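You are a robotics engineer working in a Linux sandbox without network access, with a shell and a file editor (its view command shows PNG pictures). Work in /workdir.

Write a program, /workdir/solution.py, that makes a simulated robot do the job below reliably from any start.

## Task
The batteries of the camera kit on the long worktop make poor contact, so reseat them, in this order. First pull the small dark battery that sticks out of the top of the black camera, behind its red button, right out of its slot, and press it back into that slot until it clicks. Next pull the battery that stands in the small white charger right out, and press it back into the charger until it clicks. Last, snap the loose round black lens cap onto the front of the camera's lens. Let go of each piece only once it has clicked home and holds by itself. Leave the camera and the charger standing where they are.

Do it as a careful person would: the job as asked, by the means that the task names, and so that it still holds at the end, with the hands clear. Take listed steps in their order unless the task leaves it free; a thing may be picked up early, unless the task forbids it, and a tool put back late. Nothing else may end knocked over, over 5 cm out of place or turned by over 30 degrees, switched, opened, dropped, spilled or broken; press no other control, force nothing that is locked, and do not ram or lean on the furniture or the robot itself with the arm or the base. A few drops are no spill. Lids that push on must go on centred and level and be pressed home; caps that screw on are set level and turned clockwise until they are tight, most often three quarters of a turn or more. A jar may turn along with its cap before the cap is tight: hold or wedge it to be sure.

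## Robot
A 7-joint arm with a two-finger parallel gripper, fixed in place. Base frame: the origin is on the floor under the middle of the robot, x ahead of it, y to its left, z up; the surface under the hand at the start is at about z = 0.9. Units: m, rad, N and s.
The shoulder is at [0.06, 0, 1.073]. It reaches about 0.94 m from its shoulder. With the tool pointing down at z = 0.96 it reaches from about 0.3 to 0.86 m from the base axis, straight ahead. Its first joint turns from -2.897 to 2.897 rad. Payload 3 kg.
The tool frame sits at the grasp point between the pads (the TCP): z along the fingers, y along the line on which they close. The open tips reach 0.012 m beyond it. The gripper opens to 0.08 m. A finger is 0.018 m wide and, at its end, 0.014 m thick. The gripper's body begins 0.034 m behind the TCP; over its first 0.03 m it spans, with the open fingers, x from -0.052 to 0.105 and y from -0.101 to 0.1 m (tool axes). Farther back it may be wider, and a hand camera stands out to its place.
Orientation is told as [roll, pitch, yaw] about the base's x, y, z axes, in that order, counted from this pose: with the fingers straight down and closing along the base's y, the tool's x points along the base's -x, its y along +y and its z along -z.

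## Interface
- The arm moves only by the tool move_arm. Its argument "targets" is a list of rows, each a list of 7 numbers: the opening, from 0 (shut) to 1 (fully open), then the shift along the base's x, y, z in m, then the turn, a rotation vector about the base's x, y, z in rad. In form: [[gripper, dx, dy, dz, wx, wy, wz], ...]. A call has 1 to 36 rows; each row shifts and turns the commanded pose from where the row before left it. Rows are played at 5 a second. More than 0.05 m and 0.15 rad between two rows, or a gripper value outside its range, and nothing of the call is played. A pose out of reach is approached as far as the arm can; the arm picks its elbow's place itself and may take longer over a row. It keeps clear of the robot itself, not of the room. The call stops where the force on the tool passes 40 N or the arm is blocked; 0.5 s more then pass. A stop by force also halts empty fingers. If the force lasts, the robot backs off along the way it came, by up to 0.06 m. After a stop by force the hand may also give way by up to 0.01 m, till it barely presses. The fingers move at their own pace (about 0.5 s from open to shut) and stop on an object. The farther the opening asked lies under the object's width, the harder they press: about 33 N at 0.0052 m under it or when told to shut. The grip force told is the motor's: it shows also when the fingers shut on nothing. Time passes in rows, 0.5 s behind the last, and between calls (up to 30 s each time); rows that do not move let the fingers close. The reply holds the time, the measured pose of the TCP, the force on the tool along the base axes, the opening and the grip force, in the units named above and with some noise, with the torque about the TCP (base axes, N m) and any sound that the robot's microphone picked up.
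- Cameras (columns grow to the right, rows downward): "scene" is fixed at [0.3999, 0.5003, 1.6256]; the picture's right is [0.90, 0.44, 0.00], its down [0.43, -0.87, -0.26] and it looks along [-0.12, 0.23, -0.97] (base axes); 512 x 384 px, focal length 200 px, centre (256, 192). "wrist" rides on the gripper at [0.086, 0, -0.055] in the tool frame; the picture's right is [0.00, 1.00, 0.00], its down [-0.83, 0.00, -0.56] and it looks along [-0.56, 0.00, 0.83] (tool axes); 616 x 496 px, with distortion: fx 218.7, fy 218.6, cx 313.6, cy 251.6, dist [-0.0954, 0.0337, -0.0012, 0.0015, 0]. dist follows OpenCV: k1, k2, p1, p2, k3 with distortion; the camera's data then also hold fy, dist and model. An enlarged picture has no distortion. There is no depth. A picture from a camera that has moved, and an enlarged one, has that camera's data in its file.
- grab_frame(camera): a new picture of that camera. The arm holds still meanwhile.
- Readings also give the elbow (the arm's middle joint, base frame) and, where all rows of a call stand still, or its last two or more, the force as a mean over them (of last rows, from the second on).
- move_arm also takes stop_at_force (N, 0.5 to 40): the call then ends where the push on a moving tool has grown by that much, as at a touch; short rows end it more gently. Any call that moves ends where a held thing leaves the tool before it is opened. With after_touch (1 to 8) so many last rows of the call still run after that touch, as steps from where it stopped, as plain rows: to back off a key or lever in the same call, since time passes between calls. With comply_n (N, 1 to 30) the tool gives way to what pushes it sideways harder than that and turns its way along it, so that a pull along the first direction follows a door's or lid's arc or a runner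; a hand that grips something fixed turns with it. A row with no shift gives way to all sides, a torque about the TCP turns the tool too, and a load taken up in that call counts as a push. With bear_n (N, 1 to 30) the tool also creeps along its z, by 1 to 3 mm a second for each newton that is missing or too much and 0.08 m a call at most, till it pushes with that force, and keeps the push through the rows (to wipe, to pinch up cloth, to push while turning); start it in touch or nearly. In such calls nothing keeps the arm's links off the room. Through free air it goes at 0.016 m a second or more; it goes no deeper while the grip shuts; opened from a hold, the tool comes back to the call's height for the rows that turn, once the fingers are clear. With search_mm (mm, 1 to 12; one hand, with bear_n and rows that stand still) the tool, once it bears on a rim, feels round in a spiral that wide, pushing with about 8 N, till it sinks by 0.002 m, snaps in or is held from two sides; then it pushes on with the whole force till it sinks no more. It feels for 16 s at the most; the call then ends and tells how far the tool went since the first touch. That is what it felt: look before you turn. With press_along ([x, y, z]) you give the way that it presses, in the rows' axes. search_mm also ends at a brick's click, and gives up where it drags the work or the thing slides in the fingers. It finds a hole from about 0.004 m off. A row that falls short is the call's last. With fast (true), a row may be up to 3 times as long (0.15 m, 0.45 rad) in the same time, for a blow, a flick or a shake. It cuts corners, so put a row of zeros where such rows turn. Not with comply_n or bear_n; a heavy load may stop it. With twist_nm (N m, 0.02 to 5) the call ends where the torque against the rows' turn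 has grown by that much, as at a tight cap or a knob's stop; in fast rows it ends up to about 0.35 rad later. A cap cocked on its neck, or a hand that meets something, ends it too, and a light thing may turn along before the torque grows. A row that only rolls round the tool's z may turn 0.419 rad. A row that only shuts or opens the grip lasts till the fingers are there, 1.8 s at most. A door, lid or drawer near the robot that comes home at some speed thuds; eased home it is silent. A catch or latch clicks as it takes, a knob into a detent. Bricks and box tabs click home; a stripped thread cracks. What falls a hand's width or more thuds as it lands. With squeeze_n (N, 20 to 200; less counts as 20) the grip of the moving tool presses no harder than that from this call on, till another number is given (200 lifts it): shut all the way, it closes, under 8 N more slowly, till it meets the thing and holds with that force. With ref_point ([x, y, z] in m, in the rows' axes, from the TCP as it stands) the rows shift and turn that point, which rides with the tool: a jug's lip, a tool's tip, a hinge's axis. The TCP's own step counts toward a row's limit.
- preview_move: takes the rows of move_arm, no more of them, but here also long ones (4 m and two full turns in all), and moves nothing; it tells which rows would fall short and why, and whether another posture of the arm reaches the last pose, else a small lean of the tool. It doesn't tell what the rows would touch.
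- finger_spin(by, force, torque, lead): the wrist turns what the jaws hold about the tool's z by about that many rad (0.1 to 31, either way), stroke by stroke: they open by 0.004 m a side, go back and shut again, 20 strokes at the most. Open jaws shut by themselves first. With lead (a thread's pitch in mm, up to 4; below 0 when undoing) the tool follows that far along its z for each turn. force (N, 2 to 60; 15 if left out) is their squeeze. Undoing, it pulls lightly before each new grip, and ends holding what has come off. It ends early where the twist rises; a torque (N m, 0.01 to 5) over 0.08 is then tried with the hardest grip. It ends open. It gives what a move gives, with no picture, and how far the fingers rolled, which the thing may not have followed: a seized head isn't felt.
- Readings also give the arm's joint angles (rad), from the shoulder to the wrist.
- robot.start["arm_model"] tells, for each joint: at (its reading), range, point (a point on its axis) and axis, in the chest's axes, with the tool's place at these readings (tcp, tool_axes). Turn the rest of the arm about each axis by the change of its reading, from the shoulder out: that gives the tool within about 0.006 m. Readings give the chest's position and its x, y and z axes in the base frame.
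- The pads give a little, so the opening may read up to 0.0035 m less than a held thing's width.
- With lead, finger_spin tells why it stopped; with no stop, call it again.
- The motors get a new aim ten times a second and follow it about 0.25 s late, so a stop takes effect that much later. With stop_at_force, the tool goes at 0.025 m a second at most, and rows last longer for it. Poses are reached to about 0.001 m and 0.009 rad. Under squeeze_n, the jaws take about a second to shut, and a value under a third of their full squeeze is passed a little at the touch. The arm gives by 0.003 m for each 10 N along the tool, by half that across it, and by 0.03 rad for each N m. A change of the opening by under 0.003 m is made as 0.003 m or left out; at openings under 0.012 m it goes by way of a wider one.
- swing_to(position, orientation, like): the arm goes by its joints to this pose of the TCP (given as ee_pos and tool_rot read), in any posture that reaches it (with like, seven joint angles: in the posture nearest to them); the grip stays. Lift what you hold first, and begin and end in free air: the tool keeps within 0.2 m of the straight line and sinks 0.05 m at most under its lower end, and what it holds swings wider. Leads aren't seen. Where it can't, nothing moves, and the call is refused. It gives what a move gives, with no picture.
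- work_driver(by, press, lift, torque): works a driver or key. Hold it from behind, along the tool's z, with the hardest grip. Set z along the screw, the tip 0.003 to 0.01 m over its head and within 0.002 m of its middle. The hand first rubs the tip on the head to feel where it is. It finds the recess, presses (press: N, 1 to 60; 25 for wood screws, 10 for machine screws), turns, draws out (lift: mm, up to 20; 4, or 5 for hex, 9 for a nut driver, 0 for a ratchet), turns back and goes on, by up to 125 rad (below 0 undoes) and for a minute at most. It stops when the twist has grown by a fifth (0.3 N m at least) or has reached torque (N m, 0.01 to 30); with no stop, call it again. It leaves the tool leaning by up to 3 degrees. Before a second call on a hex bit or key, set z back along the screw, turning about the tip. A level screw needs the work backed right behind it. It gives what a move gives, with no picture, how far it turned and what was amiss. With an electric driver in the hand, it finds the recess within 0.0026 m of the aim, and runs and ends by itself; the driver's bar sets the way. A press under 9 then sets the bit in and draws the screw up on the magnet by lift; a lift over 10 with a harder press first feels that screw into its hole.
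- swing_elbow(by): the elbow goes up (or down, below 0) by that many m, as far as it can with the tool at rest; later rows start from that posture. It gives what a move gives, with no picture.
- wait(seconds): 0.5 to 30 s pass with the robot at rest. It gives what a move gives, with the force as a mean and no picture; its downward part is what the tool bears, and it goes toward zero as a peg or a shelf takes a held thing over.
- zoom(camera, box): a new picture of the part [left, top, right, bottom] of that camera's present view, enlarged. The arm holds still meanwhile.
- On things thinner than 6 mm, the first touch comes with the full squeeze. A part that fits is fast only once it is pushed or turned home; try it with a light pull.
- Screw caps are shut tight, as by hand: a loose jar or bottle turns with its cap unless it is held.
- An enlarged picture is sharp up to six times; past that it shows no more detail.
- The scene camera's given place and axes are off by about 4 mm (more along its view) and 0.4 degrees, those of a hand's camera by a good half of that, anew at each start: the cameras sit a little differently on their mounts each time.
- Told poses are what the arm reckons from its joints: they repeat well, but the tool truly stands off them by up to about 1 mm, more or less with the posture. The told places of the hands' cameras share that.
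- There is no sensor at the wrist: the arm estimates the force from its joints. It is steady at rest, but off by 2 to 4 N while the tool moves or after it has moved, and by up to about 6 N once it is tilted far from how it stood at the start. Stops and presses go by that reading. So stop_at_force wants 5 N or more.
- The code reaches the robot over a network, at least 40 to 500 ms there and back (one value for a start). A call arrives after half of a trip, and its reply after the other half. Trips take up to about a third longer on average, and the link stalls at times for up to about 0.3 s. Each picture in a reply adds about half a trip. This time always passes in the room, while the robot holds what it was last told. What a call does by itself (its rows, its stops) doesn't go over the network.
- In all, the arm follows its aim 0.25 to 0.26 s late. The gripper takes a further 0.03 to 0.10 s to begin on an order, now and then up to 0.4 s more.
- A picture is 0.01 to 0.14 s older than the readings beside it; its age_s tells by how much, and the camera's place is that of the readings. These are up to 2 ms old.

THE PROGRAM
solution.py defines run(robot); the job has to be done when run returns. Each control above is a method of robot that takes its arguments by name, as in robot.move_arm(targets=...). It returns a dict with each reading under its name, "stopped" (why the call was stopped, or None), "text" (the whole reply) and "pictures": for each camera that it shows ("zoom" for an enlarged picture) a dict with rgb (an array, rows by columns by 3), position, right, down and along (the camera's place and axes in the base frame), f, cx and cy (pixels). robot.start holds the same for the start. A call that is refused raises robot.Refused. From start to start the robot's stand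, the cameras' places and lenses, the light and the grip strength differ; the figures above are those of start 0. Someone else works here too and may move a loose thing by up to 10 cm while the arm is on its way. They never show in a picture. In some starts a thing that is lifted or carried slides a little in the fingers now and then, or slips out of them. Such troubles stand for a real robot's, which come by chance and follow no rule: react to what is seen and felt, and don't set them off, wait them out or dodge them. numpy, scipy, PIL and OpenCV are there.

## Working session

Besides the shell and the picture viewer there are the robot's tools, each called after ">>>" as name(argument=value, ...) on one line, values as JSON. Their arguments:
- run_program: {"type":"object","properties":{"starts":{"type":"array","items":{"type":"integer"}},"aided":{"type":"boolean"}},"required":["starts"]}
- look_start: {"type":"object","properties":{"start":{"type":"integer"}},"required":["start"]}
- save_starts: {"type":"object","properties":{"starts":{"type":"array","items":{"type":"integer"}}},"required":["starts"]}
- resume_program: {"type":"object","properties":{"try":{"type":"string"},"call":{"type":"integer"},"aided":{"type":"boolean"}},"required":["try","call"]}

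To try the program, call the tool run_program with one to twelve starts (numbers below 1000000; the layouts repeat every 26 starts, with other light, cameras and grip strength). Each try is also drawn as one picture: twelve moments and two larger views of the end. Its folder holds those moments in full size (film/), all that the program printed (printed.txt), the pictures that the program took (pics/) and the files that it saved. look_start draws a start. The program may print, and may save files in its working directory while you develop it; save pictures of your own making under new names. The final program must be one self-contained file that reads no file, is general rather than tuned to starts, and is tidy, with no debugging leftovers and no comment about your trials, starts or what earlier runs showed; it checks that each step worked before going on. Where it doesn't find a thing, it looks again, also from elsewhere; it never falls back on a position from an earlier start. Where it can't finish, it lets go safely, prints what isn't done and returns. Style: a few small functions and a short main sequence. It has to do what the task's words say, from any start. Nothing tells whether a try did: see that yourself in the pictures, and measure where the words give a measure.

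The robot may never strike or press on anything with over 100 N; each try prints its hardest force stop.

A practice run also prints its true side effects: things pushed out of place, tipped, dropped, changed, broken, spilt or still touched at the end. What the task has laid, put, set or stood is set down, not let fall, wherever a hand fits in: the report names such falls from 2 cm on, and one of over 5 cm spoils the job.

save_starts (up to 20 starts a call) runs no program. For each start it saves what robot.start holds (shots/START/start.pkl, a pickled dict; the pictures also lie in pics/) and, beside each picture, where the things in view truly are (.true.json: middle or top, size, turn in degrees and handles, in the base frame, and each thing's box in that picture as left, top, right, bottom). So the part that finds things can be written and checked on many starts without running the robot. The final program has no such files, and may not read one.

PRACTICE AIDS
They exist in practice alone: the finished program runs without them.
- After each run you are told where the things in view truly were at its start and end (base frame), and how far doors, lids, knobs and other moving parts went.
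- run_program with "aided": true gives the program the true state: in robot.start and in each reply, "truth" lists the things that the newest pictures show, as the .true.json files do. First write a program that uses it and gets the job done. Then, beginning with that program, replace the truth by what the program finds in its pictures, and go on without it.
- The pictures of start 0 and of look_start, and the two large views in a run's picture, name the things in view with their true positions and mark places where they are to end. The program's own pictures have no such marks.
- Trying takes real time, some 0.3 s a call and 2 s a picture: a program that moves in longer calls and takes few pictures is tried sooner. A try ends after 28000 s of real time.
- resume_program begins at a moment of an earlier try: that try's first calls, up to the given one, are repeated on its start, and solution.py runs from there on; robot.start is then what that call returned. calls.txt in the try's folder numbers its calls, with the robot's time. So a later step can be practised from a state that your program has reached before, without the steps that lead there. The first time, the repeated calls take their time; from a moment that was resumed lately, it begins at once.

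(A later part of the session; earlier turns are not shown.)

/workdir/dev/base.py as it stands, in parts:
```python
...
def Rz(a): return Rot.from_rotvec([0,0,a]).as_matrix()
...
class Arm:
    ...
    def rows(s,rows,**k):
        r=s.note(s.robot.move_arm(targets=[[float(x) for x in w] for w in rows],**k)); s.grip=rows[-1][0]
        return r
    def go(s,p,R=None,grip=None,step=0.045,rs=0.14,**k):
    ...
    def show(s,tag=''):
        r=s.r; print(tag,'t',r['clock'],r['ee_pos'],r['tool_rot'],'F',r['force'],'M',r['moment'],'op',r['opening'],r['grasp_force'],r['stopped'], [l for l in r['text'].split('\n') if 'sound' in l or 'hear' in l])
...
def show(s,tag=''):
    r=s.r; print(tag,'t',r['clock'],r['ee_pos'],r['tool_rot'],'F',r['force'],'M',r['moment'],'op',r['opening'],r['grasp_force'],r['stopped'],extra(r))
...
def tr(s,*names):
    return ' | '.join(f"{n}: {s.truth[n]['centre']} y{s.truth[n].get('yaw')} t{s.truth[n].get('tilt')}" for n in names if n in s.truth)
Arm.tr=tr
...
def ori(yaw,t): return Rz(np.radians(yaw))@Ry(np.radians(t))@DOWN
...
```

>>> resume_program(try="013_start0", call=16, aided=true)

```text
start 0: the program ran to its end; ended at 34 s after 20 calls; force stops 0; side effects: camera/cap is still touched; picture: runs/018_start0/film.png
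truly, at the start (base frame, m): camera middle [0.36, 0.626, 0.948], turned 0.0 degrees; battery charger middle [0.15, 0.676, 0.921], turned 0.0 degrees; lens focus ring middle [0.362, 0.582, 0.937], turned to 0.0 degrees (shut 0.0, open 90.0); shutter button middle [0.308, 0.599, 0.973], slid to -0.0 (shut 0.0, open 0.002); camera power button middle [0.308, 0.622, 0.973], slid to -0.0 (shut 0.0, open 0.002); camera battery middle [0.311, 0.649, 0.962], turned 0.0 degrees; mode dial middle [0.404, 0.637, 0.978], turned to 0.0 degrees (shut 0.0, open 200.0); spare battery middle [0.15, 0.682, 0.947], turned 0.0 degrees
truly, at the end (base frame, m): camera middle [0.356, 0.658, 0.948], turned 2.0 degrees; battery charger middle [0.15, 0.676, 0.921], turned 0.0 degrees; lens focus ring middle [0.36, 0.614, 0.937], turned to 0.4 degrees (shut 0.0, open 90.0); lens cap middle [0.362, 0.534, 0.936], turned 179.0 degrees; shutter button middle [0.305, 0.629, 0.973], slid to -0.0 (shut 0.0, open 0.002); mode dial middle [0.4, 0.671, 0.978], turned to 0.0 degrees (shut 0.0, open 200.0); camera battery middle [0.306, 0.68, 0.962], turned 2.0 degrees; spare battery middle [0.15, 0.682, 0.947], turned 0.0 degrees; teaspoon middle [0.63, 0.56, 0.907], turned 10.0 degrees; battery charger cord middle [0.169, 0.85, 0.935]
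truly, parts that move: lens focus ring turns from 0 (shut) to 90 (open) degrees: 0 at the start, 0 to 0.4 on the way, 0.4 at the end; shutter button slides from 0 (shut) to 2 (open) mm: -0 at the start, -0 to -0 on the way, -0 at the end; camera power button slides from 0 (shut) to 2 (open) mm: -0 at the start, -0 to -0 on the way, -0 at the end; mode dial turns from 0 (shut) to 200 (open) degrees: 0 at the start, 0 to 0 on the way, 0 at the end
before t 25.8 [0.3627, 0.5179, 0.9408] [0.003, -0.738, 1.573] F [0.5, -1.4, 0.1] M [0.13, 0.13, 0.03] op 0.0572 32.7  [] camera: [0.36, 0.626, 0.948] y0.0 t0 | lens cap: [0.363, 0.529, 0.937] y178.0 t90
tap 0.03 0.018 t 26.8 [0.3622, 0.5658, 0.9402] [0.003, -0.736, 1.573] F [0.8, -2.8, -1.8] M [0.2, -0.15, 0.24] op 0.0572 32.9  [] camera: [0.357, 0.644, 0.948] y2.0 t0 | lens cap: [0.362, 0.577, 0.937] y178.0 t90
before t 29.1 [0.3632, 0.5319, 0.9398] [0.009, -0.733, 1.601] F [1.3, -0.1, -2.3] M [0.34, 0.22, 0.18] op 0.0572 33.0  [] camera: [0.357, 0.644, 0.948] y2.0 t0 | lens cap: [0.363, 0.542, 0.936] y-179.0 t90
tap 0.035 0.014 t 30.2 [0.3613, 0.5808, 0.9402] [0.009, -0.731, 1.601] F [0.1, -1.4, 0.6] M [0.1, -0.07, 0.16] op 0.0572 32.8  ['heard: snap'] camera: [0.356, 0.657, 0.948] y2.0 t0 | lens cap: [0.361, 0.591, 0.937] y-179.0 t90
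back t 31.8 [0.3621, 0.5673, 0.94] [-0.002, -0.737, 1.607] F [0.5, -0.4, -1.0] M [0.05, 0.21, 0.21] op 0.0572 33.5  ['heard: pop'] camera: [0.356, 0.658, 0.948] y2.0 t0 | lens cap: [0.361, 0.578, 0.937] y179.0 t91
back t 32.9 [0.3614, 0.5635, 0.94] [-0.002, -0.737, 1.607] F [0.9, -0.2, -2.1] M [0.13, 0.22, 0.2] op 0.0572 33.2  [] camera: [0.356, 0.658, 0.948] y2.0 t0 | lens cap: [0.361, 0.574, 0.937] y179.0 t91
jerk t 33.9 [0.3623, 0.5241, 0.9392] [0.0, -0.737, 1.607] F [0.7, 0.1, -1.5] M [0.18, 0.18, 0.21] op 0.0572 32.9  [] camera: [0.356, 0.658, 0.948] y2.0 t0 | lens cap: [0.362, 0.534, 0.936] y179.0 t90
```

```bash
cd /workdir; cat > dev/e15.py <<'E'
def aim(a,off=(0,0,0)):
    a.zb(a.p,0.08)
    c=a.truth['camera']; yaw=np.radians(c['yaw']); K=Rz(yaw)
    Ct=a.R.T@(np.array(a.truth['lens cap']['centre'])-a.p)
    L=np.array(c['centre'])+K@(np.array([0.002,-0.067,-0.011])+off); n=K@[0,1,0]
    R=K@ori(90,-42); return L-R@Ct,R,n
def run(robot):
    a=Arm(robot); a.watch=('camera','lens cap'); a.grip=0
    for i in range(9):
        P,R,n=aim(a,(-0.004,0,0))
        a.go(P-n*0.003,R,step=0.02)
        r=a.rows([[0,0,0.005,0,0,0,0]]*8,stop_at_force=8); a.zb(a.p,0.08); a.show('slide')
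        if r['stopped']: break
    a.rows([[0,0,-0.01,0,0,0,0]]); 
    P,R,n=aim(a); a.go(P-n*0.003,R,step=0.02); a.show('ready')
E
cat dev/base.py dev/e15.py > solution.py
```

```text
(no output)
```

>>> resume_program(try="013_start0", call=16, aided=true)

```text
start 0: the program ran to its end; ended at 57 s after 41 calls; force stops 0; side effects: camera was pushed out of place; camera/cap is still touched; picture: runs/019_start0/film.png
truly, at the start (base frame, m): camera middle [0.36, 0.626, 0.948], turned 0.0 degrees; battery charger middle [0.15, 0.676, 0.921], turned 0.0 degrees; lens focus ring middle [0.362, 0.582, 0.937], turned to 0.0 degrees (shut 0.0, open 90.0); shutter button middle [0.308, 0.599, 0.973], slid to -0.0 (shut 0.0, open 0.002); camera power button middle [0.308, 0.622, 0.973], slid to -0.0 (shut 0.0, open 0.002); camera battery middle [0.311, 0.649, 0.962], turned 0.0 degrees; mode dial middle [0.404, 0.637, 0.978], turned to 0.0 degrees (shut 0.0, open 200.0); spare battery middle [0.15, 0.682, 0.947], turned 0.0 degrees
truly, at the end (base frame, m): camera middle [0.361, 0.923, 0.948], turned 4.0 degrees; battery charger middle [0.15, 0.676, 0.921], turned 0.0 degrees; lens focus ring middle [0.366, 0.879, 0.937], turned to 89.2 degrees (shut 0.0, open 90.0); lens cap middle [0.368, 0.853, 0.938], turned -177.0 degrees; shutter button middle [0.311, 0.893, 0.973], slid to -0.0 (shut 0.0, open 0.002); mode dial middle [0.404, 0.937, 0.978], turned to 0.0 degrees (shut 0.0, open 200.0); camera battery middle [0.311, 0.943, 0.962], turned 4.0 degrees; battery charger cord middle [0.169, 0.85, 0.935]; battery charger plug middle [0.18, 0.951, 1.07], turned 0.0 degrees; kettle base plug middle [0.57, 0.951, 1.07], turned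 0.0 degrees; kettle base cord middle [0.632, 0.898, 0.93]; kettle switch middle [0.753, 0.847, 0.938], turned to 0.0 degrees (shut 0.0, open 14.0); teaspoon middle [0.63, 0.56, 0.907], turned 10.0 degrees; jar of chickpeas middle [0.264, 0.899, 1.342], turned 17.0 degrees; kettle middle [0.777, 0.75, 1.014], turned 180.0 degrees; jar of corn flakes middle [0.152, 0.899, 1.342], turned 9.0 degrees
truly, parts that move: lens focus ring turns from 0 (shut) to 90 (open) degrees: 0 at the start, 0 to 90 on the way, 89.2 at the end; shutter button slides from 0 (shut) to 2 (open) mm: -0 at the start, -0 to -0 on the way, -0 at the end; camera power button slides from 0 (shut) to 2 (open) mm: -0 at the start, -0 to -0 on the way, -0 at the end; mode dial turns from 0 (shut) to 200 (open) degrees: 0 at the start, 0 to 0 on the way, 0 at the end; kettle switch turns from 0 (shut) to 14 (open) degrees: 0 at the start, 0 to 0 on the way, 0 at the end
slide t 27.3 [0.359, 0.5851, 0.9408] [-0.002, -0.731, 1.576] F [1.4, -2.5, -2.3] M [0.27, -0.07, 0.28] op 0.0572 33.2  [] camera: [0.362, 0.661, 0.948] y1.0 t0 | lens cap: [0.359, 0.596, 0.937] y-180.0 t90
slide t 30.8 [0.3614, 0.6208, 0.9409] [-0.002, -0.73, 1.583] F [0.8, -1.6, -2.3] M [0.1, -0.07, 0.19] op 0.0572 33.0  [] camera: [0.364, 0.697, 0.948] y1.0 t0 | lens cap: [0.361, 0.631, 0.938] y-179.0 t90
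slide t 34.3 [0.3634, 0.6564, 0.9393] [0.004, -0.738, 1.59] F [0.9, -1.0, -2.2] M [0.35, -0.03, 0.18] op 0.0572 33.1  [] camera: [0.362, 0.732, 0.948] y2.0 t0 | lens cap: [0.363, 0.667, 0.936] y179.0 t90
slide t 37.8 [0.3631, 0.6917, 0.9413] [-0.002, -0.73, 1.609] F [0.4, -2.0, -1.7] M [0.17, -0.03, 0.12] op 0.0572 33.2  [] camera: [0.363, 0.768, 0.948] y3.0 t0 | lens cap: [0.362, 0.702, 0.938] y-177.0 t90
slide t 41.4 [0.3648, 0.7272, 0.9395] [0.002, -0.736, 1.623] F [0.7, -2.3, -1.3] M [0.28, -0.11, 0.16] op 0.0572 32.9  [] camera: [0.362, 0.803, 0.948] y3.0 t0 | lens cap: [0.364, 0.738, 0.936] y-178.0 t90
slide t 44.9 [0.3645, 0.7623, 0.9404] [-0.002, -0.73, 1.625] F [0.0, -1.3, -1.8] M [0.19, -0.12, 0.05] op 0.0572 33.2  [] camera: [0.361, 0.838, 0.948] y4.0 t0 | lens cap: [0.364, 0.773, 0.937] y-176.0 t90
slide t 48.4 [0.3649, 0.7976, 0.9408] [-0.001, -0.735, 1.639] F [0.4, -1.2, -2.0] M [0.14, -0.21, 0.02] op 0.0572 33.0  [] camera: [0.361, 0.873, 0.948] y4.0 t0 | lens cap: [0.364, 0.808, 0.937] y-177.0 t90
slide t 51.9 [0.3644, 0.832, 0.9406] [0.0, -0.733, 1.639] F [1.2, -0.9, -1.8] M [0.15, -0.05, 0.16] op 0.0572 32.8  [] camera: [0.36, 0.908, 0.948] y4.0 t0 | lens cap: [0.363, 0.842, 0.937] y-177.0 t90
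slide t 54.9 [0.3642, 0.847, 0.9403] [0.0, -0.733, 1.637] F [0.0, -2.1, -1.5] M [0.13, 0.04, 0.17] op 0.0572 33.5 stopped in row 6: the force on the tool changed by as much a [] camera: [0.361, 0.923, 0.948] y4.0 t0 | lens cap: [0.363, 0.857, 0.937] y-178.0 t90
ready t 57.0 [0.3695, 0.8426, 0.9416] [0.01, -0.733, 1.639] F [0.5, -1.2, -1.5] M [0.21, -0.02, 0.05] op 0.0572 33.2  [] camera: [0.361, 0.923, 0.948] y4.0 t0 | lens cap: [0.368, 0.853, 0.938] y-177.0 t90
```

```bash
cd /workdir; tail -2 runs/019_start0/calls.txt; python3 - <<'E'
s=open('dev/base.py').read()
s=s.replace('''f"{n}: {s.truth[n]['centre']} y{s.truth[n].get('yaw')} t{s.truth[n].get('tilt')}"''','''(f"ring {s.truth[n]['now']}" if 'now' in s.truth[n] else f"{n[:8]}: {s.truth[n]['centre']} y{s.truth[n].get('yaw')} t{s.truth[n].get('tilt')}")''')
open('dev/base.py','w').write(s)
E
cat > dev/e16.py <<'E'
def aim(a,off=(0,0,0)):
    a.zb(a.p,0.08)
    c=a.truth['camera']; yaw=np.radians(c['yaw']); K=Rz(yaw)
    Ct=a.R.T@(np.array(a.truth['lens cap']['centre'])-a.p)
    L=np.array(c['centre'])+K@(np.array([0.002,-0.067,-0.011])+off); n=K@[0,1,0]
    R=K@ori(90,-42); return L-R@Ct,R,n
def run(robot):
    a=Arm(robot); a.watch=('camera','lens cap','lens focus ring'); a.grip=0
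    for off in ((0,0,0),(0.002,0,0),(-0.003,0,0),(0,0,0.003)):
        print('OFF',off)
        P,R,n=aim(a,off)
        a.go(P-n*0.003,R,step=0.02); a.go(P-n*0.001,R); 
        for i in range(14):
            r=a.rows([[0,*(n*0.001),0,0,0]]); 
            if i%2 or 'snap' in r['text']: a.zb(a.p,0.08)
            a.show(f'push {i}')
            if 'snap' in r['text']: break
        for j in range(i+6):
            r=a.rows([[0,*(-n*0.001),0,0,0]])
            if j>=i-3 or 'pop' in r['text']: a.zb(a.p,0.08); a.show(f'pull {j}')
            if 'pop' in r['text']: break
        else:
            a.rows([[0,*(-n*0.04),0,0,0]],fast=True); a.zb(a.p,0.06); a.show('jerk')
        if off==(0.002,0,0): break
E
cat dev/base.py dev/e16.py > solution.py
```

```text
56 56.1 s zoom
57 57.0 s move_arm
```

>>> resume_program(try="019_start0", call=57, aided=true)

```text
start 0: the program ran to its end; ended at 90 s after 55 calls; force stops 0; side effects: camera was pushed out of place; camera/cap is still touched; picture: runs/020_start0/film.png
truly, at the start (base frame, m): camera middle [0.36, 0.626, 0.948], turned 0.0 degrees; battery charger middle [0.15, 0.676, 0.921], turned 0.0 degrees; lens focus ring middle [0.362, 0.582, 0.937], turned to 0.0 degrees (shut 0.0, open 90.0); shutter button middle [0.308, 0.599, 0.973], slid to -0.0 (shut 0.0, open 0.002); camera power button middle [0.308, 0.622, 0.973], slid to -0.0 (shut 0.0, open 0.002); camera battery middle [0.311, 0.649, 0.962], turned 0.0 degrees; mode dial middle [0.404, 0.637, 0.978], turned to 0.0 degrees (shut 0.0, open 200.0); spare battery middle [0.15, 0.682, 0.947], turned 0.0 degrees
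truly, at the end (base frame, m): camera middle [0.367, 0.887, 0.948], turned 4.0 degrees; battery charger middle [0.15, 0.676, 0.921], turned 0.0 degrees; lens focus ring middle [0.372, 0.844, 0.937], turned to 89.4 degrees (shut 0.0, open 90.0); lens cap middle [0.374, 0.82, 0.937], turned -176.0 degrees; shutter button middle [0.317, 0.857, 0.973], slid to -0.0 (shut 0.0, open 0.002); mode dial middle [0.41, 0.902, 0.978], turned to 0.0 degrees (shut 0.0, open 200.0); camera battery middle [0.317, 0.908, 0.962], turned 4.0 degrees; battery charger cord middle [0.169, 0.85, 0.935]; battery charger plug middle [0.18, 0.951, 1.07], turned 0.0 degrees; kettle base plug middle [0.57, 0.951, 1.07], turned 0.0 degrees; kettle base cord middle [0.632, 0.898, 0.93]; teaspoon middle [0.63, 0.56, 0.907], turned 10.0 degrees; kettle switch middle [0.753, 0.847, 0.938], turned to 0.0 degrees (shut 0.0, open 14.0); jar of chickpeas middle [0.264, 0.899, 1.342], turned 17.0 degrees; kettle middle [0.777, 0.75, 1.014], turned 180.0 degrees; kettle base middle [0.808, 0.75, 0.911], turned 180.0 degrees
truly, parts that move: lens focus ring turns from 0 (shut) to 90 (open) degrees: 0 at the start, 0 to 90 on the way, 89.4 at the end; shutter button slides from 0 (shut) to 2 (open) mm: -0 at the start, -0 to -0 on the way, -0 at the end; camera power button slides from 0 (shut) to 2 (open) mm: -0 at the start, -0 to -0 on the way, -0 at the end; mode dial turns from 0 (shut) to 200 (open) degrees: 0 at the start, 0 to 0 on the way, 0 at the end; kettle switch turns from 0 (shut) to 14 (open) degrees: 0 at the start, 0 to 0 on the way, 0 at the end
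2 32.7  [] camera: [0.368, 0.878, 0.948] y4.0 t0 | lens cap: [0.374, 0.812, 0.937] y-175.0 t90 | ring 89.4
push 4 t 79.1 [0.375, 0.8026, 0.9407] [0.0, -0.735, 1.639] F [1.4, -1.2, -1.5] M [0.29, -0.01, 0.13] op 0.0572 33.2  [] camera: [0.368, 0.879, 0.948] y4.0 t0 | lens cap: [0.374, 0.813, 0.937] y-175.0 t90 | ring 89.4
push 5 t 80.0 [0.3753, 0.8041, 0.9406] [0.0, -0.735, 1.641] F [0.3, -0.4, -2.0] M [0.23, -0.12, 0.09] op 0.0572 32.7  [] camera: [0.368, 0.88, 0.948] y4.0 t0 | lens cap: [0.374, 0.815, 0.937] y-175.0 t90 | ring 89.4
push 6 t 81.0 [0.3751, 0.805, 0.9408] [0.0, -0.735, 1.639] F [1.1, -0.4, -2.3] M [0.26, -0.09, 0.13] op 0.0572 32.6  [] camera: [0.368, 0.881, 0.948] y4.0 t0 | lens cap: [0.374, 0.815, 0.937] y-175.0 t90 | ring 89.4
push 7 t 81.8 [0.375, 0.8059, 0.9405] [0.0, -0.735, 1.639] F [0.9, -0.8, -2.1] M [0.19, -0.12, 0.09] op 0.0572 32.5  [] camera: [0.368, 0.882, 0.948] y4.0 t0 | lens cap: [0.374, 0.816, 0.937] y-175.0 t90 | ring 89.4
push 8 t 82.9 [0.3747, 0.8068, 0.9406] [0.0, -0.735, 1.639] F [1.0, -0.5, -1.5] M [0.19, -0.14, 0.1] op 0.0572 33.0  [] camera: [0.367, 0.883, 0.948] y4.0 t0 | lens cap: [0.374, 0.817, 0.937] y-176.0 t90 | ring 89.4
push 9 t 83.7 [0.3745, 0.8076, 0.9406] [0.0, -0.735, 1.639] F [0.8, -0.2, -1.1] M [0.17, -0.13, 0.1] op 0.0572 33.2  [] camera: [0.367, 0.884, 0.948] y4.0 t0 | lens cap: [0.373, 0.818, 0.937] y-176.0 t90 | ring 89.4
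push 10 t 84.8 [0.3744, 0.8089, 0.9405] [0.0, -0.733, 1.641] F [0.0, -0.4, -1.3] M [0.25, -0.12, 0.06] op 0.0572 33.2  [] camera: [0.367, 0.885, 0.948] y4.0 t0 | lens cap: [0.374, 0.819, 0.937] y-176.0 t90 | ring 89.4
push 11 t 85.6 [0.3747, 0.8097, 0.9405] [0.0, -0.733, 1.641] F [0.6, -0.6, -1.3] M [0.21, -0.13, 0.05] op 0.0572 33.0  [] camera: [0.367, 0.886, 0.948] y4.0 t0 | lens cap: [0.374, 0.82, 0.937] y-176.0 t90 | ring 89.3
push 12 t 86.8 [0.3742, 0.8106, 0.9405] [0.0, -0.733, 1.641] F [0.7, -0.2, -1.6] M [0.18, -0.14, 0.11] op 0.0572 33.3  [] camera: [0.367, 0.887, 0.948] y4.0 t0 | lens cap: [0.373, 0.821, 0.937] y-176.0 t90 | ring 89.4
push 13 t 87.6 [0.3743, 0.812, 0.9405] [0.0, -0.733, 1.641] F [-0.6, -0.4, -1.7] M [0.27, -0.15, 0.07] op 0.0572 33.0  [] camera: [0.367, 0.888, 0.948] y4.0 t0 | lens cap: [0.373, 0.823, 0.937] y-176.0 t90 | ring 89.3
pull 1 t 89.5 [0.3748, 0.8095, 0.9403] [0.0, -0.731, 1.639] F [0.8, -1.0, -2.0] M [0.25, 0.09, 0.2] op 0.0572 32.7  ['heard: pop'] camera: [0.367, 0.887, 0.948] y4.0 t0 | lens cap: [0.374, 0.82, 0.937] y-176.0 t90 | ring 89.4
```

```bash
cd /workdir; cut -c1-250 runs/020_start0/printed.txt | sed 's/op 0.0572//'
```

```text
OFF (0, 0, 0)
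push 0 t 60.1 [0.369, 0.8459, 0.9411] [0.0, -0.733, 1.639] F [0.7, -2.9, -1.8] M [0.25, -0.05, 0.18]  33.6  [] camera: [0.361, 0.923, 0.948] y4.0 t0 | lens cap: [0.368, 0.856, 0.938] y-178.0 t90 | ring 89.2
push 1 t 61.0 [0.3699, 0.8459, 0.9411] [0.005, -0.735, 1.637] F [-1.1, -7.3, -3.6] M [0.23, -0.07, 0.18]  33.0  [] camera: [0.362, 0.923, 0.948] y4.0 t0 | lens cap: [0.369, 0.856, 0.938] y-178.0 t90 | ring 89.2
push 2 t 62.0 [0.3695, 0.8469, 0.9406] [0.005, -0.733, 1.635] F [0.0, -5.8, -4.2] M [0.2, -0.11, 0.18]  33.1  ['heard: snap'] camera: [0.362, 0.923, 0.948] y4.0 t0 | lens cap: [0.368, 0.857, 0.937] y-177.0 t90 | ring 89.0
pull 0 t 63.1 [0.3694, 0.8469, 0.9406] [0.005, -0.733, 1.635] F [0.3, -4.4, -3.7] M [0.17, -0.1, 0.22]  33.4  [] camera: [0.362, 0.923, 0.948] y4.0 t0 | lens cap: [0.368, 0.857, 0.937] y-177.0 t90 | ring 89.1
pull 1 t 64.1 [0.3691, 0.8466, 0.9408] [0.005, -0.733, 1.635] F [0.1, -1.3, -3.6] M [0.17, -0.06, 0.2]  33.1  [] camera: [0.362, 0.922, 0.948] y4.0 t0 | lens cap: [0.368, 0.857, 0.937] y-177.0 t90 | ring 89.0
pull 2 t 65.2 [0.3694, 0.8454, 0.941] [0.003, -0.733, 1.635] F [0.1, -1.2, -3.6] M [0.13, 0.03, 0.18]  32.3  [] camera: [0.362, 0.921, 0.948] y4.0 t0 | lens cap: [0.368, 0.856, 0.938] y-176.0 t90 | ring 89.2
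pull 3 t 66.2 [0.3696, 0.8446, 0.9415] [0.005, -0.733, 1.635] F [1.0, -0.9, -3.2] M [0.03, 0.09, 0.23]  32.1  [] camera: [0.362, 0.921, 0.948] y4.0 t1 | lens cap: [0.369, 0.855, 0.938] y-174.0 t90 | ring 89.3
pull 4 t 67.3 [0.369, 0.8429, 0.9414] [0.005, -0.735, 1.635] F [0.3, -1.2, -4.0] M [0.07, 0.03, 0.21]  33.1  [] camera: [0.362, 0.919, 0.948] y4.0 t1 | lens cap: [0.368, 0.853, 0.938] y-173.0 t89 | ring 89.4
pull 5 t 68.3 [0.3695, 0.8423, 0.9412] [0.005, -0.737, 1.637] F [0.0, -1.0, -3.4] M [0.19, 0.08, 0.23]  32.5  [] camera: [0.362, 0.918, 0.948] y4.0 t0 | lens cap: [0.368, 0.853, 0.938] y-174.0 t90 | ring 89.5
pull 6 t 69.4 [0.3698, 0.8414, 0.9413] [0.005, -0.737, 1.635] F [0.0, -1.4, -4.0] M [0.16, 0.12, 0.19]  32.8  [] camera: [0.363, 0.917, 0.948] y4.0 t1 | lens cap: [0.369, 0.852, 0.938] y-174.0 t89 | ring 89.5
pull 7 t 70.5 [0.3702, 0.8404, 0.9414] [0.005, -0.738, 1.635] F [0.1, -1.2, -3.9] M [0.2, 0.07, 0.19]  32.6  [] camera: [0.363, 0.917, 0.948] y4.0 t1 | lens cap: [0.369, 0.851, 0.938] y-174.0 t90 | ring 89.5
jerk t 72.3 [0.3723, 0.7999, 0.942] [0.004, -0.74, 1.637] F [1.5, -1.6, -1.8] M [0.36, 0.21, 0.09]  32.7  [] camera: [0.365, 0.876, 0.949] y4.0 t1 | lens cap: [0.371, 0.81, 0.939] y-171.0 t89 | ring 89.6
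OFF (0.002, 0, 0)
push 0 t 75.2 [0.3758, 0.7986, 0.941] [-0.002, -0.735, 1.641] F [1.4, -0.9, -1.3] M [0.19, 0.09, 0.1]  32.8  [] camera: [0.369, 0.874, 0.948] y4.0 t0 | lens cap: [0.375, 0.809, 0.937] y-174.0 t90 | ring 89.6
push 1 t 76.1 [0.3754, 0.7995, 0.9408] [-0.002, -0.735, 1.641] F [1.6, -1.2, -1.6] M [0.31, 0.03, 0.11]  32.7  [] camera: [0.368, 0.875, 0.948] y4.0 t0 | lens cap: [0.374, 0.81, 0.937] y-175.0 t90 | ring 89.5
push 2 t 77.2 [0.3756, 0.8011, 0.9407] [0.0, -0.735, 1.641] F [1.4, -0.3, -2.1] M [0.23, 0.03, 0.18]  32.9  [] camera: [0.368, 0.877, 0.948] y4.0 t0 | lens cap: [0.375, 0.811, 0.937] y-175.0 t90 | ring 89.4
push 3 t 78.0 [0.3756, 0.8018, 0.9409] [0.0, -0.733, 1.641] F [1.3, -1.3, -1.5] M [0.3, -0.02, 0.12]  32.7  [] camera: [0.368, 0.878, 0.948] y4.0 t0 | lens cap: [0.374, 0.812, 0.937] y-175.0 t90 | ring 89.4
push 4 t 79.1 [0.375, 0.8026, 0.9407] [0.0, -0.735, 1.639] F [1.4, -1.2, -1.5] M [0.29, -0.01, 0.13]  33.2  [] camera: [0.368, 0.879, 0.948] y4.0 t0 | lens cap: [0.374, 0.813, 0.937] y-175.0 t90 | ring 89.4
push 5 t 80.0 [0.3753, 0.8041, 0.9406] [0.0, -0.735, 1.641] F [0.3, -0.4, -2.0] M [0.23, -0.12, 0.09]  32.7  [] camera: [0.368, 0.88, 0.948] y4.0 t0 | lens cap: [0.374, 0.815, 0.937] y-175.0 t90 | ring 89.4
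push 6 t 81.0 [0.3751, 0.805, 0.9408] [0.0, -0.735, 1.639] F [1.1, -0.4, -2.3] M [0.26, -0.09, 0.13]  32.6  [] camera: [0.368, 0.881, 0.948] y4.0 t0 | lens cap: [0.374, 0.815, 0.937] y-175.0 t90 | ring 89.4
push 7 t 81.8 [0.375, 0.8059, 0.9405] [0.0, -0.735, 1.639] F [0.9, -0.8, -2.1] M [0.19, -0.12, 0.09]  32.5  [] camera: [0.368, 0.882, 0.948] y4.0 t0 | lens cap: [0.374, 0.816, 0.937] y-175.0 t90 | ring 89.4
push 8 t 82.9 [0.3747, 0.8068, 0.9406] [0.0, -0.735, 1.639] F [1.0, -0.5, -1.5] M [0.19, -0.14, 0.1]  33.0  [] camera: [0.367, 0.883, 0.948] y4.0 t0 | lens cap: [0.374, 0.817, 0.937] y-176.0 t90 | ring 89.4
push 9 t 83.7 [0.3745, 0.8076, 0.9406] [0.0, -0.735, 1.639] F [0.8, -0.2, -1.1] M [0.17, -0.13, 0.1]  33.2  [] camera: [0.367, 0.884, 0.948] y4.0 t0 | lens cap: [0.373, 0.818, 0.937] y-176.0 t90 | ring 89.4
push 10 t 84.8 [0.3744, 0.8089, 0.9405] [0.0, -0.733, 1.641] F [0.0, -0.4, -1.3] M [0.25, -0.12, 0.06]  33.2  [] camera: [0.367, 0.885, 0.948] y4.0 t0 | lens cap: [0.374, 0.819, 0.937] y-176.0 t90 | ring 89.4
push 11 t 85.6 [0.3747, 0.8097, 0.9405] [0.0, -0.733, 1.641] F [0.6, -0.6, -1.3] M [0.21, -0.13, 0.05]  33.0  [] camera: [0.367, 0.886, 0.948] y4.0 t0 | lens cap: [0.374, 0.82, 0.937] y-176.0 t90 | ring 89.3
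push 12 t 86.8 [0.3742, 0.8106, 0.9405] [0.0, -0.733, 1.641] F [0.7, -0.2, -1.6] M [0.18, -0.14, 0.11]  33.3  [] camera: [0.367, 0.887, 0.948] y4.0 t0 | lens cap: [0.373, 0.821, 0.937] y-176.0 t90 | ring 89.4
push 13 t 87.6 [0.3743, 0.812, 0.9405] [0.0, -0.733, 1.641] F [-0.6, -0.4, -1.7] M [0.27, -0.15, 0.07]  33.0  [] camera: [0.367, 0.888, 0.948] y4.0 t0 | lens cap: [0.373, 0.823, 0.937] y-176.0 t90 | ring 89.3
pull 1 t 89.5 [0.3748, 0.8095, 0.9403] [0.0, -0.731, 1.639] F [0.8, -1.0, -2.0] M [0.25, 0.09, 0.2]  32.7  ['heard: pop'] camera: [0.367, 0.887, 0.948] y4.0 t0 | lens cap: [0.374, 0.82, 0.937] y-176.0 t90 | ring 89.4
```

```bash
cd /workdir; cat > dev/e17.py <<'E'
def aim(a,off=(0,0,0)):
    a.zb(a.p,0.08)
    c=a.truth['camera']; yaw=np.radians(c['yaw']); K=Rz(yaw)
    Ct=a.R.T@(np.array(a.truth['lens cap']['centre'])-a.p)
    L=np.array(c['centre'])+K@(np.array([0.002,-0.0665,-0.011])+off); n=K@[0,1,0]
    R=K@ori(90,-42); return L-R@Ct,R,n
def trial(a,run_up,steps,downs=None,up=0):
    P,R,n=aim(a)
    a.go(P-n*run_up+[0,0,up],R,step=0.02); a.go(P-n*run_up+[0,0,up],R); a.zb(a.p,0.08)
    c0=a.truth['camera']; k0=a.truth['lens cap']
    downs=downs or [0]*len(steps)
    r=a.rows([[0,*(n*d-[0,0,z]),0,0,0] for d,z in zip(steps,downs)],fast=True); a.zb(a.p,0.08)
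    c=a.truth['camera']; h=[l for l in r['text'].split('\n') if 'heard' in l]
    print('TRIAL',run_up,steps,downs,h,r['stopped'],'moved',np.round(np.array(c['centre'])-c0['centre'],3),'yaw',c0['yaw'],c['yaw'],'capoff',np.round(Rz(-np.radians(c['yaw']))@(np.array(a.truth['lens cap']['centre'])-c['centre']),4),'ring',a.truth['lens focus ring']['now'],'y',c['centre'][1])
    if h and 'snap' in h[-1].split()[-1]:
        back=max(0,c['centre'][1]-0.60)
        if back: 
            r=a.rows([[0,0,-0.01,0,0,0,0]]*int(min(36,back/0.01+1))); print('   back',[l for l in r['text'].split('\n') if 'heard' in l])
        if 'pop' not in r['text']:
            for w in (0.1,-0.2,0.25):
                r=a.rows([[0,*(-n*0.003),0,0,w/2]]*2)
                if 'pop' in r['text']: break
            else: print('still on'); return False
    a.rows([[0,*(-n*0.015),0,0,0]])
    return c['centre'][1]<0.86 and a.r['opening']>0.05
def run(robot):
    a=Arm(robot); a.watch=('camera','lens cap','lens focus ring'); a.grip=0
    for k in range(3):
      for run_up,steps in ((0.05,[0.075]),(0.05,[0.1,-0.04]),(0.05,[0.085]),(0.05,[0.085,-0.025])):
        if not trial(a,run_up,steps): return
E
cat dev/base.py dev/e17.py > solution.py
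```

```text
(no output)
```

>>> resume_program(try="013_start0", call=16, aided=true)

```text
start 0: the program ran to its end; ended at 32 s after 12 calls; force stops 0; side effects: camera was pushed out of place; camera/cap is still touched; picture: runs/021_start0/film.png
truly, at the start (base frame, m): camera middle [0.36, 0.626, 0.948], turned 0.0 degrees; battery charger middle [0.15, 0.676, 0.921], turned 0.0 degrees; lens focus ring middle [0.362, 0.582, 0.937], turned to 0.0 degrees (shut 0.0, open 90.0); shutter button middle [0.308, 0.599, 0.973], slid to -0.0 (shut 0.0, open 0.002); camera power button middle [0.308, 0.622, 0.973], slid to -0.0 (shut 0.0, open 0.002); camera battery middle [0.311, 0.649, 0.962], turned 0.0 degrees; mode dial middle [0.404, 0.637, 0.978], turned to 0.0 degrees (shut 0.0, open 200.0); spare battery middle [0.15, 0.682, 0.947], turned 0.0 degrees
truly, at the end (base frame, m): camera middle [0.35, 0.571, 0.948], turned 9.0 degrees; battery charger middle [0.15, 0.676, 0.921], turned 0.0 degrees; lens focus ring middle [0.359, 0.528, 0.938], turned to 1.3 degrees (shut 0.0, open 90.0); lens cap middle [0.362, 0.506, 0.938], turned -169.0 degrees; shutter button middle [0.303, 0.537, 0.974], slid to -0.0 (shut 0.0, open 0.002); mode dial middle [0.392, 0.589, 0.978], turned to 0.0 degrees (shut 0.0, open 200.0); camera battery middle [0.298, 0.587, 0.962], turned 9.0 degrees; spare battery middle [0.15, 0.682, 0.947], turned 0.0 degrees; teaspoon middle [0.63, 0.56, 0.907], turned 10.0 degrees; battery charger cord middle [0.169, 0.85, 0.935]
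truly, parts that move: lens focus ring turns from 0 (shut) to 90 (open) degrees: 0 at the start, 0 to 1.3 on the way, 1.3 at the end; shutter button slides from 0 (shut) to 2 (open) mm: -0 at the start, -0 to -0 on the way, -0 at the end; camera power button slides from 0 (shut) to 2 (open) mm: -0 at the start, -0 to -0 on the way, -0 at the end; mode dial turns from 0 (shut) to 200 (open) degrees: 0 at the start, 0 to 0 on the way, 0 at the end
TRIAL 0.05 [0.075] [0] ['heard: snap'] None moved [0.001 0.024 0.   ] yaw 0.0 0.0 capoff [ 0.002 -0.066 -0.011] ring 1.1 y 0.65
   back []
still on
```

```bash
cd /workdir; python3 - <<'E'
s=open('dev/e17.py').read()
s=s.replace("""for w in (0.1,-0.2,0.25):
                r=a.rows([[0,*(-n*0.003),0,0,w/2]]*2)""","""for w in (0.002,0.002,0.002,0.002):
                r=a.rows([[0,*(-n*0.002-[0,0,w]),0,0,0]])""")
s=s.replace("back=max(0,c['centre'][1]-0.60)","back=max(0,c['centre'][1]-0.64)")
open('dev/e17.py','w').write(s)
E
cat dev/base.py dev/e17.py > solution.py
```

```text
(no output)
```

>>> resume_program(try="013_start0", call=16, aided=true)

```text
start 0: the program ran to its end; ended at 84 s after 85 calls; force stops 0; side effects: camera was pushed out of place; camera/cap is still touched; picture: runs/022_start0/film.png
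truly, at the start (base frame, m): camera middle [0.36, 0.626, 0.948], turned 0.0 degrees; battery charger middle [0.15, 0.676, 0.921], turned 0.0 degrees; lens focus ring middle [0.362, 0.582, 0.937], turned to 0.0 degrees (shut 0.0, open 90.0); shutter button middle [0.308, 0.599, 0.973], slid to -0.0 (shut 0.0, open 0.002); camera power button middle [0.308, 0.622, 0.973], slid to -0.0 (shut 0.0, open 0.002); camera battery middle [0.311, 0.649, 0.962], turned 0.0 degrees; mode dial middle [0.404, 0.637, 0.978], turned to 0.0 degrees (shut 0.0, open 200.0); spare battery middle [0.15, 0.682, 0.947], turned 0.0 degrees
truly, at the end (base frame, m): camera middle [0.287, 0.886, 0.948], turned 17.0 degrees; battery charger middle [0.15, 0.676, 0.921], turned 0.0 degrees; lens focus ring middle [0.302, 0.845, 0.937], turned to 11.3 degrees (shut 0.0, open 90.0); lens cap middle [0.314, 0.56, 0.936], turned -164.0 degrees; spare battery middle [0.15, 0.682, 0.947], turned 0.0 degrees; shutter button middle [0.246, 0.845, 0.973], slid to -0.0 (shut 0.0, open 0.002); teaspoon middle [0.63, 0.56, 0.907], turned 10.0 degrees; battery charger cord middle [0.169, 0.85, 0.935]; camera battery middle [0.233, 0.894, 0.962], turned 17.0 degrees; mode dial middle [0.326, 0.91, 0.978], turned to 0.0 degrees (shut 0.0, open 200.0); battery charger plug middle [0.18, 0.951, 1.07], turned 0.0 degrees
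truly, parts that move: lens focus ring turns from 0 (shut) to 90 (open) degrees: 0 at the start, 0 to 11.4 on the way, 11.3 at the end; shutter button slides from 0 (shut) to 2 (open) mm: -0 at the start, -0 to -0 on the way, -0 at the end; camera power button slides from 0 (shut) to 2 (open) mm: -0 at the start, -0 to -0 on the way, -0 at the end; mode dial turns from 0 (shut) to 200 (open) degrees: 0 at the start, 0 to 0 on the way, 0 at the end; kettle switch turns from 0 (shut) to 14 (open) degrees: 0 at the start, 0 to 0 on the way, 0 at the end
TRIAL 0.05 [0.075] [0] ['heard: snap'] None moved [0.001 0.024 0.   ] yaw 0.0 0.0 capoff [ 0.002 -0.066 -0.011] ring 0.4 y 0.65
   back []
TRIAL 0.05 [0.1, -0.04] [0, 0] [] None moved [-0.001  0.031  0.   ] yaw 0.0 0.0 capoff [ 0.003 -0.087 -0.011] ring 1.2 y 0.663
TRIAL 0.05 [0.085] [0] ['heard: snap'] None moved [0.001 0.033 0.   ] yaw 0.0 0.0 capoff [ 0.001 -0.065 -0.011] ring 2.9 y 0.696
   back []
TRIAL 0.05 [0.085, -0.025] [0, 0] [] None moved [-0.008  0.043  0.   ] yaw 0.0 11.0 capoff [-0.0081 -0.0993 -0.01  ] ring 4.8 y 0.681
TRIAL 0.05 [0.075] [0] ['heard: snap'] None moved [-0.004  0.024  0.   ] yaw 11.0 11.0 capoff [ 0.0013 -0.0665 -0.011 ] ring 6.5 y 0.705
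   back ['heard: pop']
TRIAL 0.05 [0.1, -0.04] [0, 0] [] None moved [-0.008  0.035  0.   ] yaw 10.0 10.0 capoff [ 0.0042 -0.0911 -0.011 ] ring 8.7 y 0.729
TRIAL 0.05 [0.085] [0] [] None moved [-0.009  0.035  0.   ] yaw 10.0 12.0 capoff [ 0.0019 -0.0679 -0.011 ] ring 9.6 y 0.764
TRIAL 0.05 [0.085, -0.025] [0, 0] [] None moved [-0.008  0.026  0.   ] yaw 12.0 13.0 capoff [ 0.0032 -0.0839 -0.011 ] ring 10.2 y 0.79
TRIAL 0.05 [0.075] [0] [] None moved [-0.01   0.025  0.   ] yaw 13.0 16.0 capoff [ 0.0013 -0.068  -0.011 ] ring 10.2 y 0.815
TRIAL 0.05 [0.1, -0.04] [0, 0] [] None moved [-0.015  0.036  0.   ] yaw 16.0 18.0 capoff [ 0.0026 -0.0955 -0.011 ] ring 10.6 y 0.851
TRIAL 0.05 [0.085] [0] ['heard: snap'] None moved [-0.011  0.035  0.   ] yaw 18.0 18.0 capoff [ 0.0018 -0.0658 -0.011 ] ring 11.3 y 0.886
   back ['heard: pop']
```

```bash
cd /workdir; cat > dev/e18.py <<'E'
def aim(a,off=(0,0,0)):
    a.zb(a.p,0.08)
    c=a.truth['camera']; yaw=np.radians(c['yaw']); K=Rz(yaw)
    Ct=a.R.T@(np.array(a.truth['lens cap']['centre'])-a.p)
    L=np.array(c['centre'])+K@(np.array([0.002,-0.0665,-0.011])+off); n=K@[0,1,0]
    R=K@ori(90,-42); return L-R@Ct,R,n
def run(robot):
    a=Arm(robot); a.watch=('camera','lens cap','lens focus ring'); a.grip=0
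    P,R,n=aim(a)
    a.go(P-n*0.005,R,step=0.02); a.go(P+n*0.001,R); a.zb(a.p,0.08); a.show('touch')
    for i in range(10):
        r=a.rows([[0,*(n*0.001+[0,0,-0.001]),0,0,0]]); a.zb(a.p,0.08); a.show(f'push {i}')
        if 'snap' in r['text']: return
E
cat dev/base.py dev/e18.py > solution.py
```

```text
(no output)
```

>>> resume_program(try="013_start0", call=16, aided=true)

```text
start 0: the program ran to its end; ended at 37 s after 26 calls; force stops 0; side effects: camera/cap is still touched; picture: runs/023_start0/film.png
truly, at the start (base frame, m): camera middle [0.36, 0.626, 0.948], turned 0.0 degrees; battery charger middle [0.15, 0.676, 0.921], turned 0.0 degrees; lens focus ring middle [0.362, 0.582, 0.937], turned to 0.0 degrees (shut 0.0, open 90.0); shutter button middle [0.308, 0.599, 0.973], slid to -0.0 (shut 0.0, open 0.002); camera power button middle [0.308, 0.622, 0.973], slid to -0.0 (shut 0.0, open 0.002); camera battery middle [0.311, 0.649, 0.962], turned 0.0 degrees; mode dial middle [0.404, 0.637, 0.978], turned to 0.0 degrees (shut 0.0, open 200.0); spare battery middle [0.15, 0.682, 0.947], turned 0.0 degrees
truly, at the end (base frame, m): camera middle [0.358, 0.636, 0.948], turned 3.0 degrees; battery charger middle [0.15, 0.676, 0.921], turned 0.0 degrees; lens focus ring middle [0.362, 0.593, 0.937], turned to 5.2 degrees (shut 0.0, open 90.0); lens cap middle [0.363, 0.57, 0.929], turned -179.0 degrees; shutter button middle [0.308, 0.607, 0.973], slid to -0.0 (shut 0.0, open 0.002); mode dial middle [0.402, 0.65, 0.978], turned to 0.0 degrees (shut 0.0, open 200.0); camera battery middle [0.308, 0.657, 0.962], turned 3.0 degrees; spare battery middle [0.15, 0.682, 0.947], turned 0.0 degrees; teaspoon middle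 [0.63, 0.56, 0.907], turned 10.0 degrees; battery charger cord middle [0.169, 0.85, 0.935]; kettle base cord middle [0.632, 0.898, 0.93]; battery charger plug middle [0.18, 0.951, 1.07], turned 0.0 degrees
truly, parts that move: lens focus ring turns from 0 (shut) to 90 (open) degrees: 0 at the start, 0 to 5.2 on the way, 5.2 at the end; shutter button slides from 0 (shut) to 2 (open) mm: -0 at the start, -0 to -0 on the way, -0 at the end; camera power button slides from 0 (shut) to 2 (open) mm: -0 at the start, -0 to -0 on the way, -0 at the end; mode dial turns from 0 (shut) to 200 (open) degrees: 0 at the start, 0 to 0 on the way, 0 at the end
touch t 26.0 [0.3627, 0.5497, 0.941] [0.003, -0.736, 1.569] F [0.6, -2.2, -1.4] M [0.07, -0.08, 0.06] op 0.0572 32.7  [] camera: [0.36, 0.627, 0.948] y0.0 t0 | lens cap: [0.362, 0.56, 0.938] y179.0 t90 | ring -0.0
push 0 t 27.0 [0.3629, 0.5509, 0.9401] [0.005, -0.736, 1.569] F [0.8, -2.1, -1.0] M [0.1, -0.07, 0.17] op 0.0572 32.9  [] camera: [0.36, 0.629, 0.948] y1.0 t0 | lens cap: [0.363, 0.562, 0.937] y178.0 t90 | ring 0.0
push 1 t 28.1 [0.3629, 0.5511, 0.9397] [0.003, -0.736, 1.569] F [1.6, -3.3, 1.0] M [0.04, -0.03, 0.16] op 0.0572 33.0  [] camera: [0.36, 0.629, 0.948] y1.0 t0 | lens cap: [0.363, 0.562, 0.936] y178.0 t90 | ring 0.0
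push 2 t 29.1 [0.3632, 0.5524, 0.9394] [0.003, -0.738, 1.571] F [1.4, -4.3, 3.7] M [0.05, -0.03, 0.21] op 0.0572 33.3  [] camera: [0.36, 0.63, 0.948] y1.0 t0 | lens cap: [0.363, 0.563, 0.936] y178.0 t90 | ring 0.0
push 3 t 30.1 [0.3631, 0.5528, 0.9393] [0.003, -0.738, 1.571] F [2.0, -4.9, 4.3] M [0.05, -0.05, 0.17] op 0.0572 32.9  [] camera: [0.36, 0.63, 0.948] y1.0 t0 | lens cap: [0.363, 0.563, 0.936] y178.0 t90 | ring 0.0
push 4 t 31.2 [0.3633, 0.5537, 0.9388] [0.003, -0.738, 1.571] F [1.1, -4.7, 5.2] M [0.05, -0.07, 0.19] op 0.0572 33.1  [] camera: [0.359, 0.631, 0.948] y2.0 t0 | lens cap: [0.363, 0.564, 0.935] y178.0 t90 | ring 0.0
push 5 t 32.2 [0.3637, 0.5545, 0.9382] [0.003, -0.74, 1.571] F [1.4, -6.0, 7.6] M [0.07, -0.05, 0.27] op 0.0572 33.0  [] camera: [0.359, 0.631, 0.948] y3.0 t1 | lens cap: [0.364, 0.565, 0.935] y177.0 t90 | ring 0.2
push 6 t 33.3 [0.3635, 0.555, 0.9383] [0.003, -0.74, 1.571] F [2.0, -7.0, 8.1] M [0.09, -0.08, 0.28] op 0.0572 33.1  [] camera: [0.358, 0.632, 0.948] y3.0 t1 | lens cap: [0.364, 0.565, 0.935] y177.0 t90 | ring 0.3
push 7 t 34.3 [0.3615, 0.5577, 0.9334] [0.005, -0.736, 1.571] F [0.4, -2.8, -0.9] M [0.25, -0.14, 0.18] op 0.0572 33.3  [] camera: [0.358, 0.635, 0.948] y3.0 t0 | lens cap: [0.361, 0.568, 0.929] y-178.0 t90 | ring 3.4
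push 8 t 35.3 [0.3629, 0.5591, 0.9326] [0.005, -0.738, 1.571] F [-0.2, -1.9, 0.2] M [0.16, -0.19, 0.13] op 0.0572 32.7  [] camera: [0.358, 0.636, 0.948] y3.0 t0 | lens cap: [0.363, 0.57, 0.929] y-179.0 t90 | ring 5.2
push 9 t 36.4 [0.3628, 0.5592, 0.9326] [0.004, -0.738, 1.571] F [0.6, -2.6, 0.8] M [0.16, -0.22, 0.16] op 0.0572 32.6  [] camera: [0.358, 0.636, 0.948] y3.0 t0 | lens cap: [0.363, 0.57, 0.929] y-179.0 t90 | ring 5.2
```

```bash
cd /workdir; cat > dev/e19.py <<'E'
def aim(a,off=(0,0,0)):
    a.zb(a.p,0.08)
    c=a.truth['camera']; yaw=np.radians(c['yaw']); K=Rz(yaw)
    Ct=a.R.T@(np.array(a.truth['lens cap']['centre'])-a.p)
    L=np.array(c['centre'])+K@(np.array([0.002,-0.0665,-0.011])+off); n=K@[0,1,0]
    R=K@ori(90,-42); return L-R@Ct,R,n
def heard(r): return [l for l in r['text'].split('\n') if 'heard' in l]
def popoff(a,n,y0=0.63):
    back=max(0,a.truth['camera']['centre'][1]-y0)
    r=a.rows([[0,0,-0.005,0,0,0,0]]*int(min(36,back/0.005+1))); print('   back',heard(r))
    if 'pop' not in r['text']:
        for w in range(6):
            r=a.rows([[0,*(-n*0.002-[0,0,0.002]),0,0,0]])
            if 'pop' in r['text']: break
        else: print('still on'); return False
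    return True
def trial(a,down,steps):
    P,R,n=aim(a)
    a.go(P-n*0.005,R,step=0.02); a.go(P+n*0.001,R); a.zb(a.p,0.08); c0=a.truth['camera']; f0=np.array(a.r['force'])
    a.rows([[0,*(n*0.002+[0,0,-down]),0,0,0]]); a.zb(a.p,0.08); print('  down',down,np.round(np.array(a.r['force'])-f0,1),a.tr('camera','lens cap'))
    if steps:
        r=a.rows([[0,*(n*d),0,0,0] for d in steps],fast=True); a.zb(a.p,0.08)
    else:
        for i in range(8):
            r=a.rows([[0,*(n*0.0003+[0,0,-0.001]),0,0,0]]); a.zb(a.p,0.08); print('  down',i,np.round(np.array(a.r['force'])-f0,1),a.tr('camera','lens cap'))
    c=a.truth['camera']
    print('TRIAL',down,steps,heard(r),r['stopped'],np.round(np.array(a.r['force'])-f0,1),'moved',np.round(np.array(c['centre'])-c0['centre'],3),'yaw',c0['yaw'],c['yaw'],'capoff',np.round(Rz(-np.radians(c['yaw']))@(np.array(a.truth['lens cap']['centre'])-c['centre']),4),'ring',a.truth['lens focus ring']['now'])
    a.rows([[0,0,0,down,0,0,0]]); 
    if 'snap' in r['text'] and not popoff(a,n): return False
    a.rows([[0,*(-n*0.015),0,0,0]])
    return c['centre'][1]<0.86 and a.r['opening']>0.05
def run(robot):
    a=Arm(robot); a.watch=('camera','lens cap','lens focus ring'); a.grip=0
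    for down,steps in ((0.004,[]),(0.006,[0.008]),(0.006,[0.015]),(0.006,[0.025]),(0.008,[0.008]),(0.008,[0.015]),(0.004,[0.015]),(0.004,[0.025])):
        if not trial(a,down,steps): return
E
cat dev/base.py dev/e19.py > solution.py
```

```text
(no output)
```

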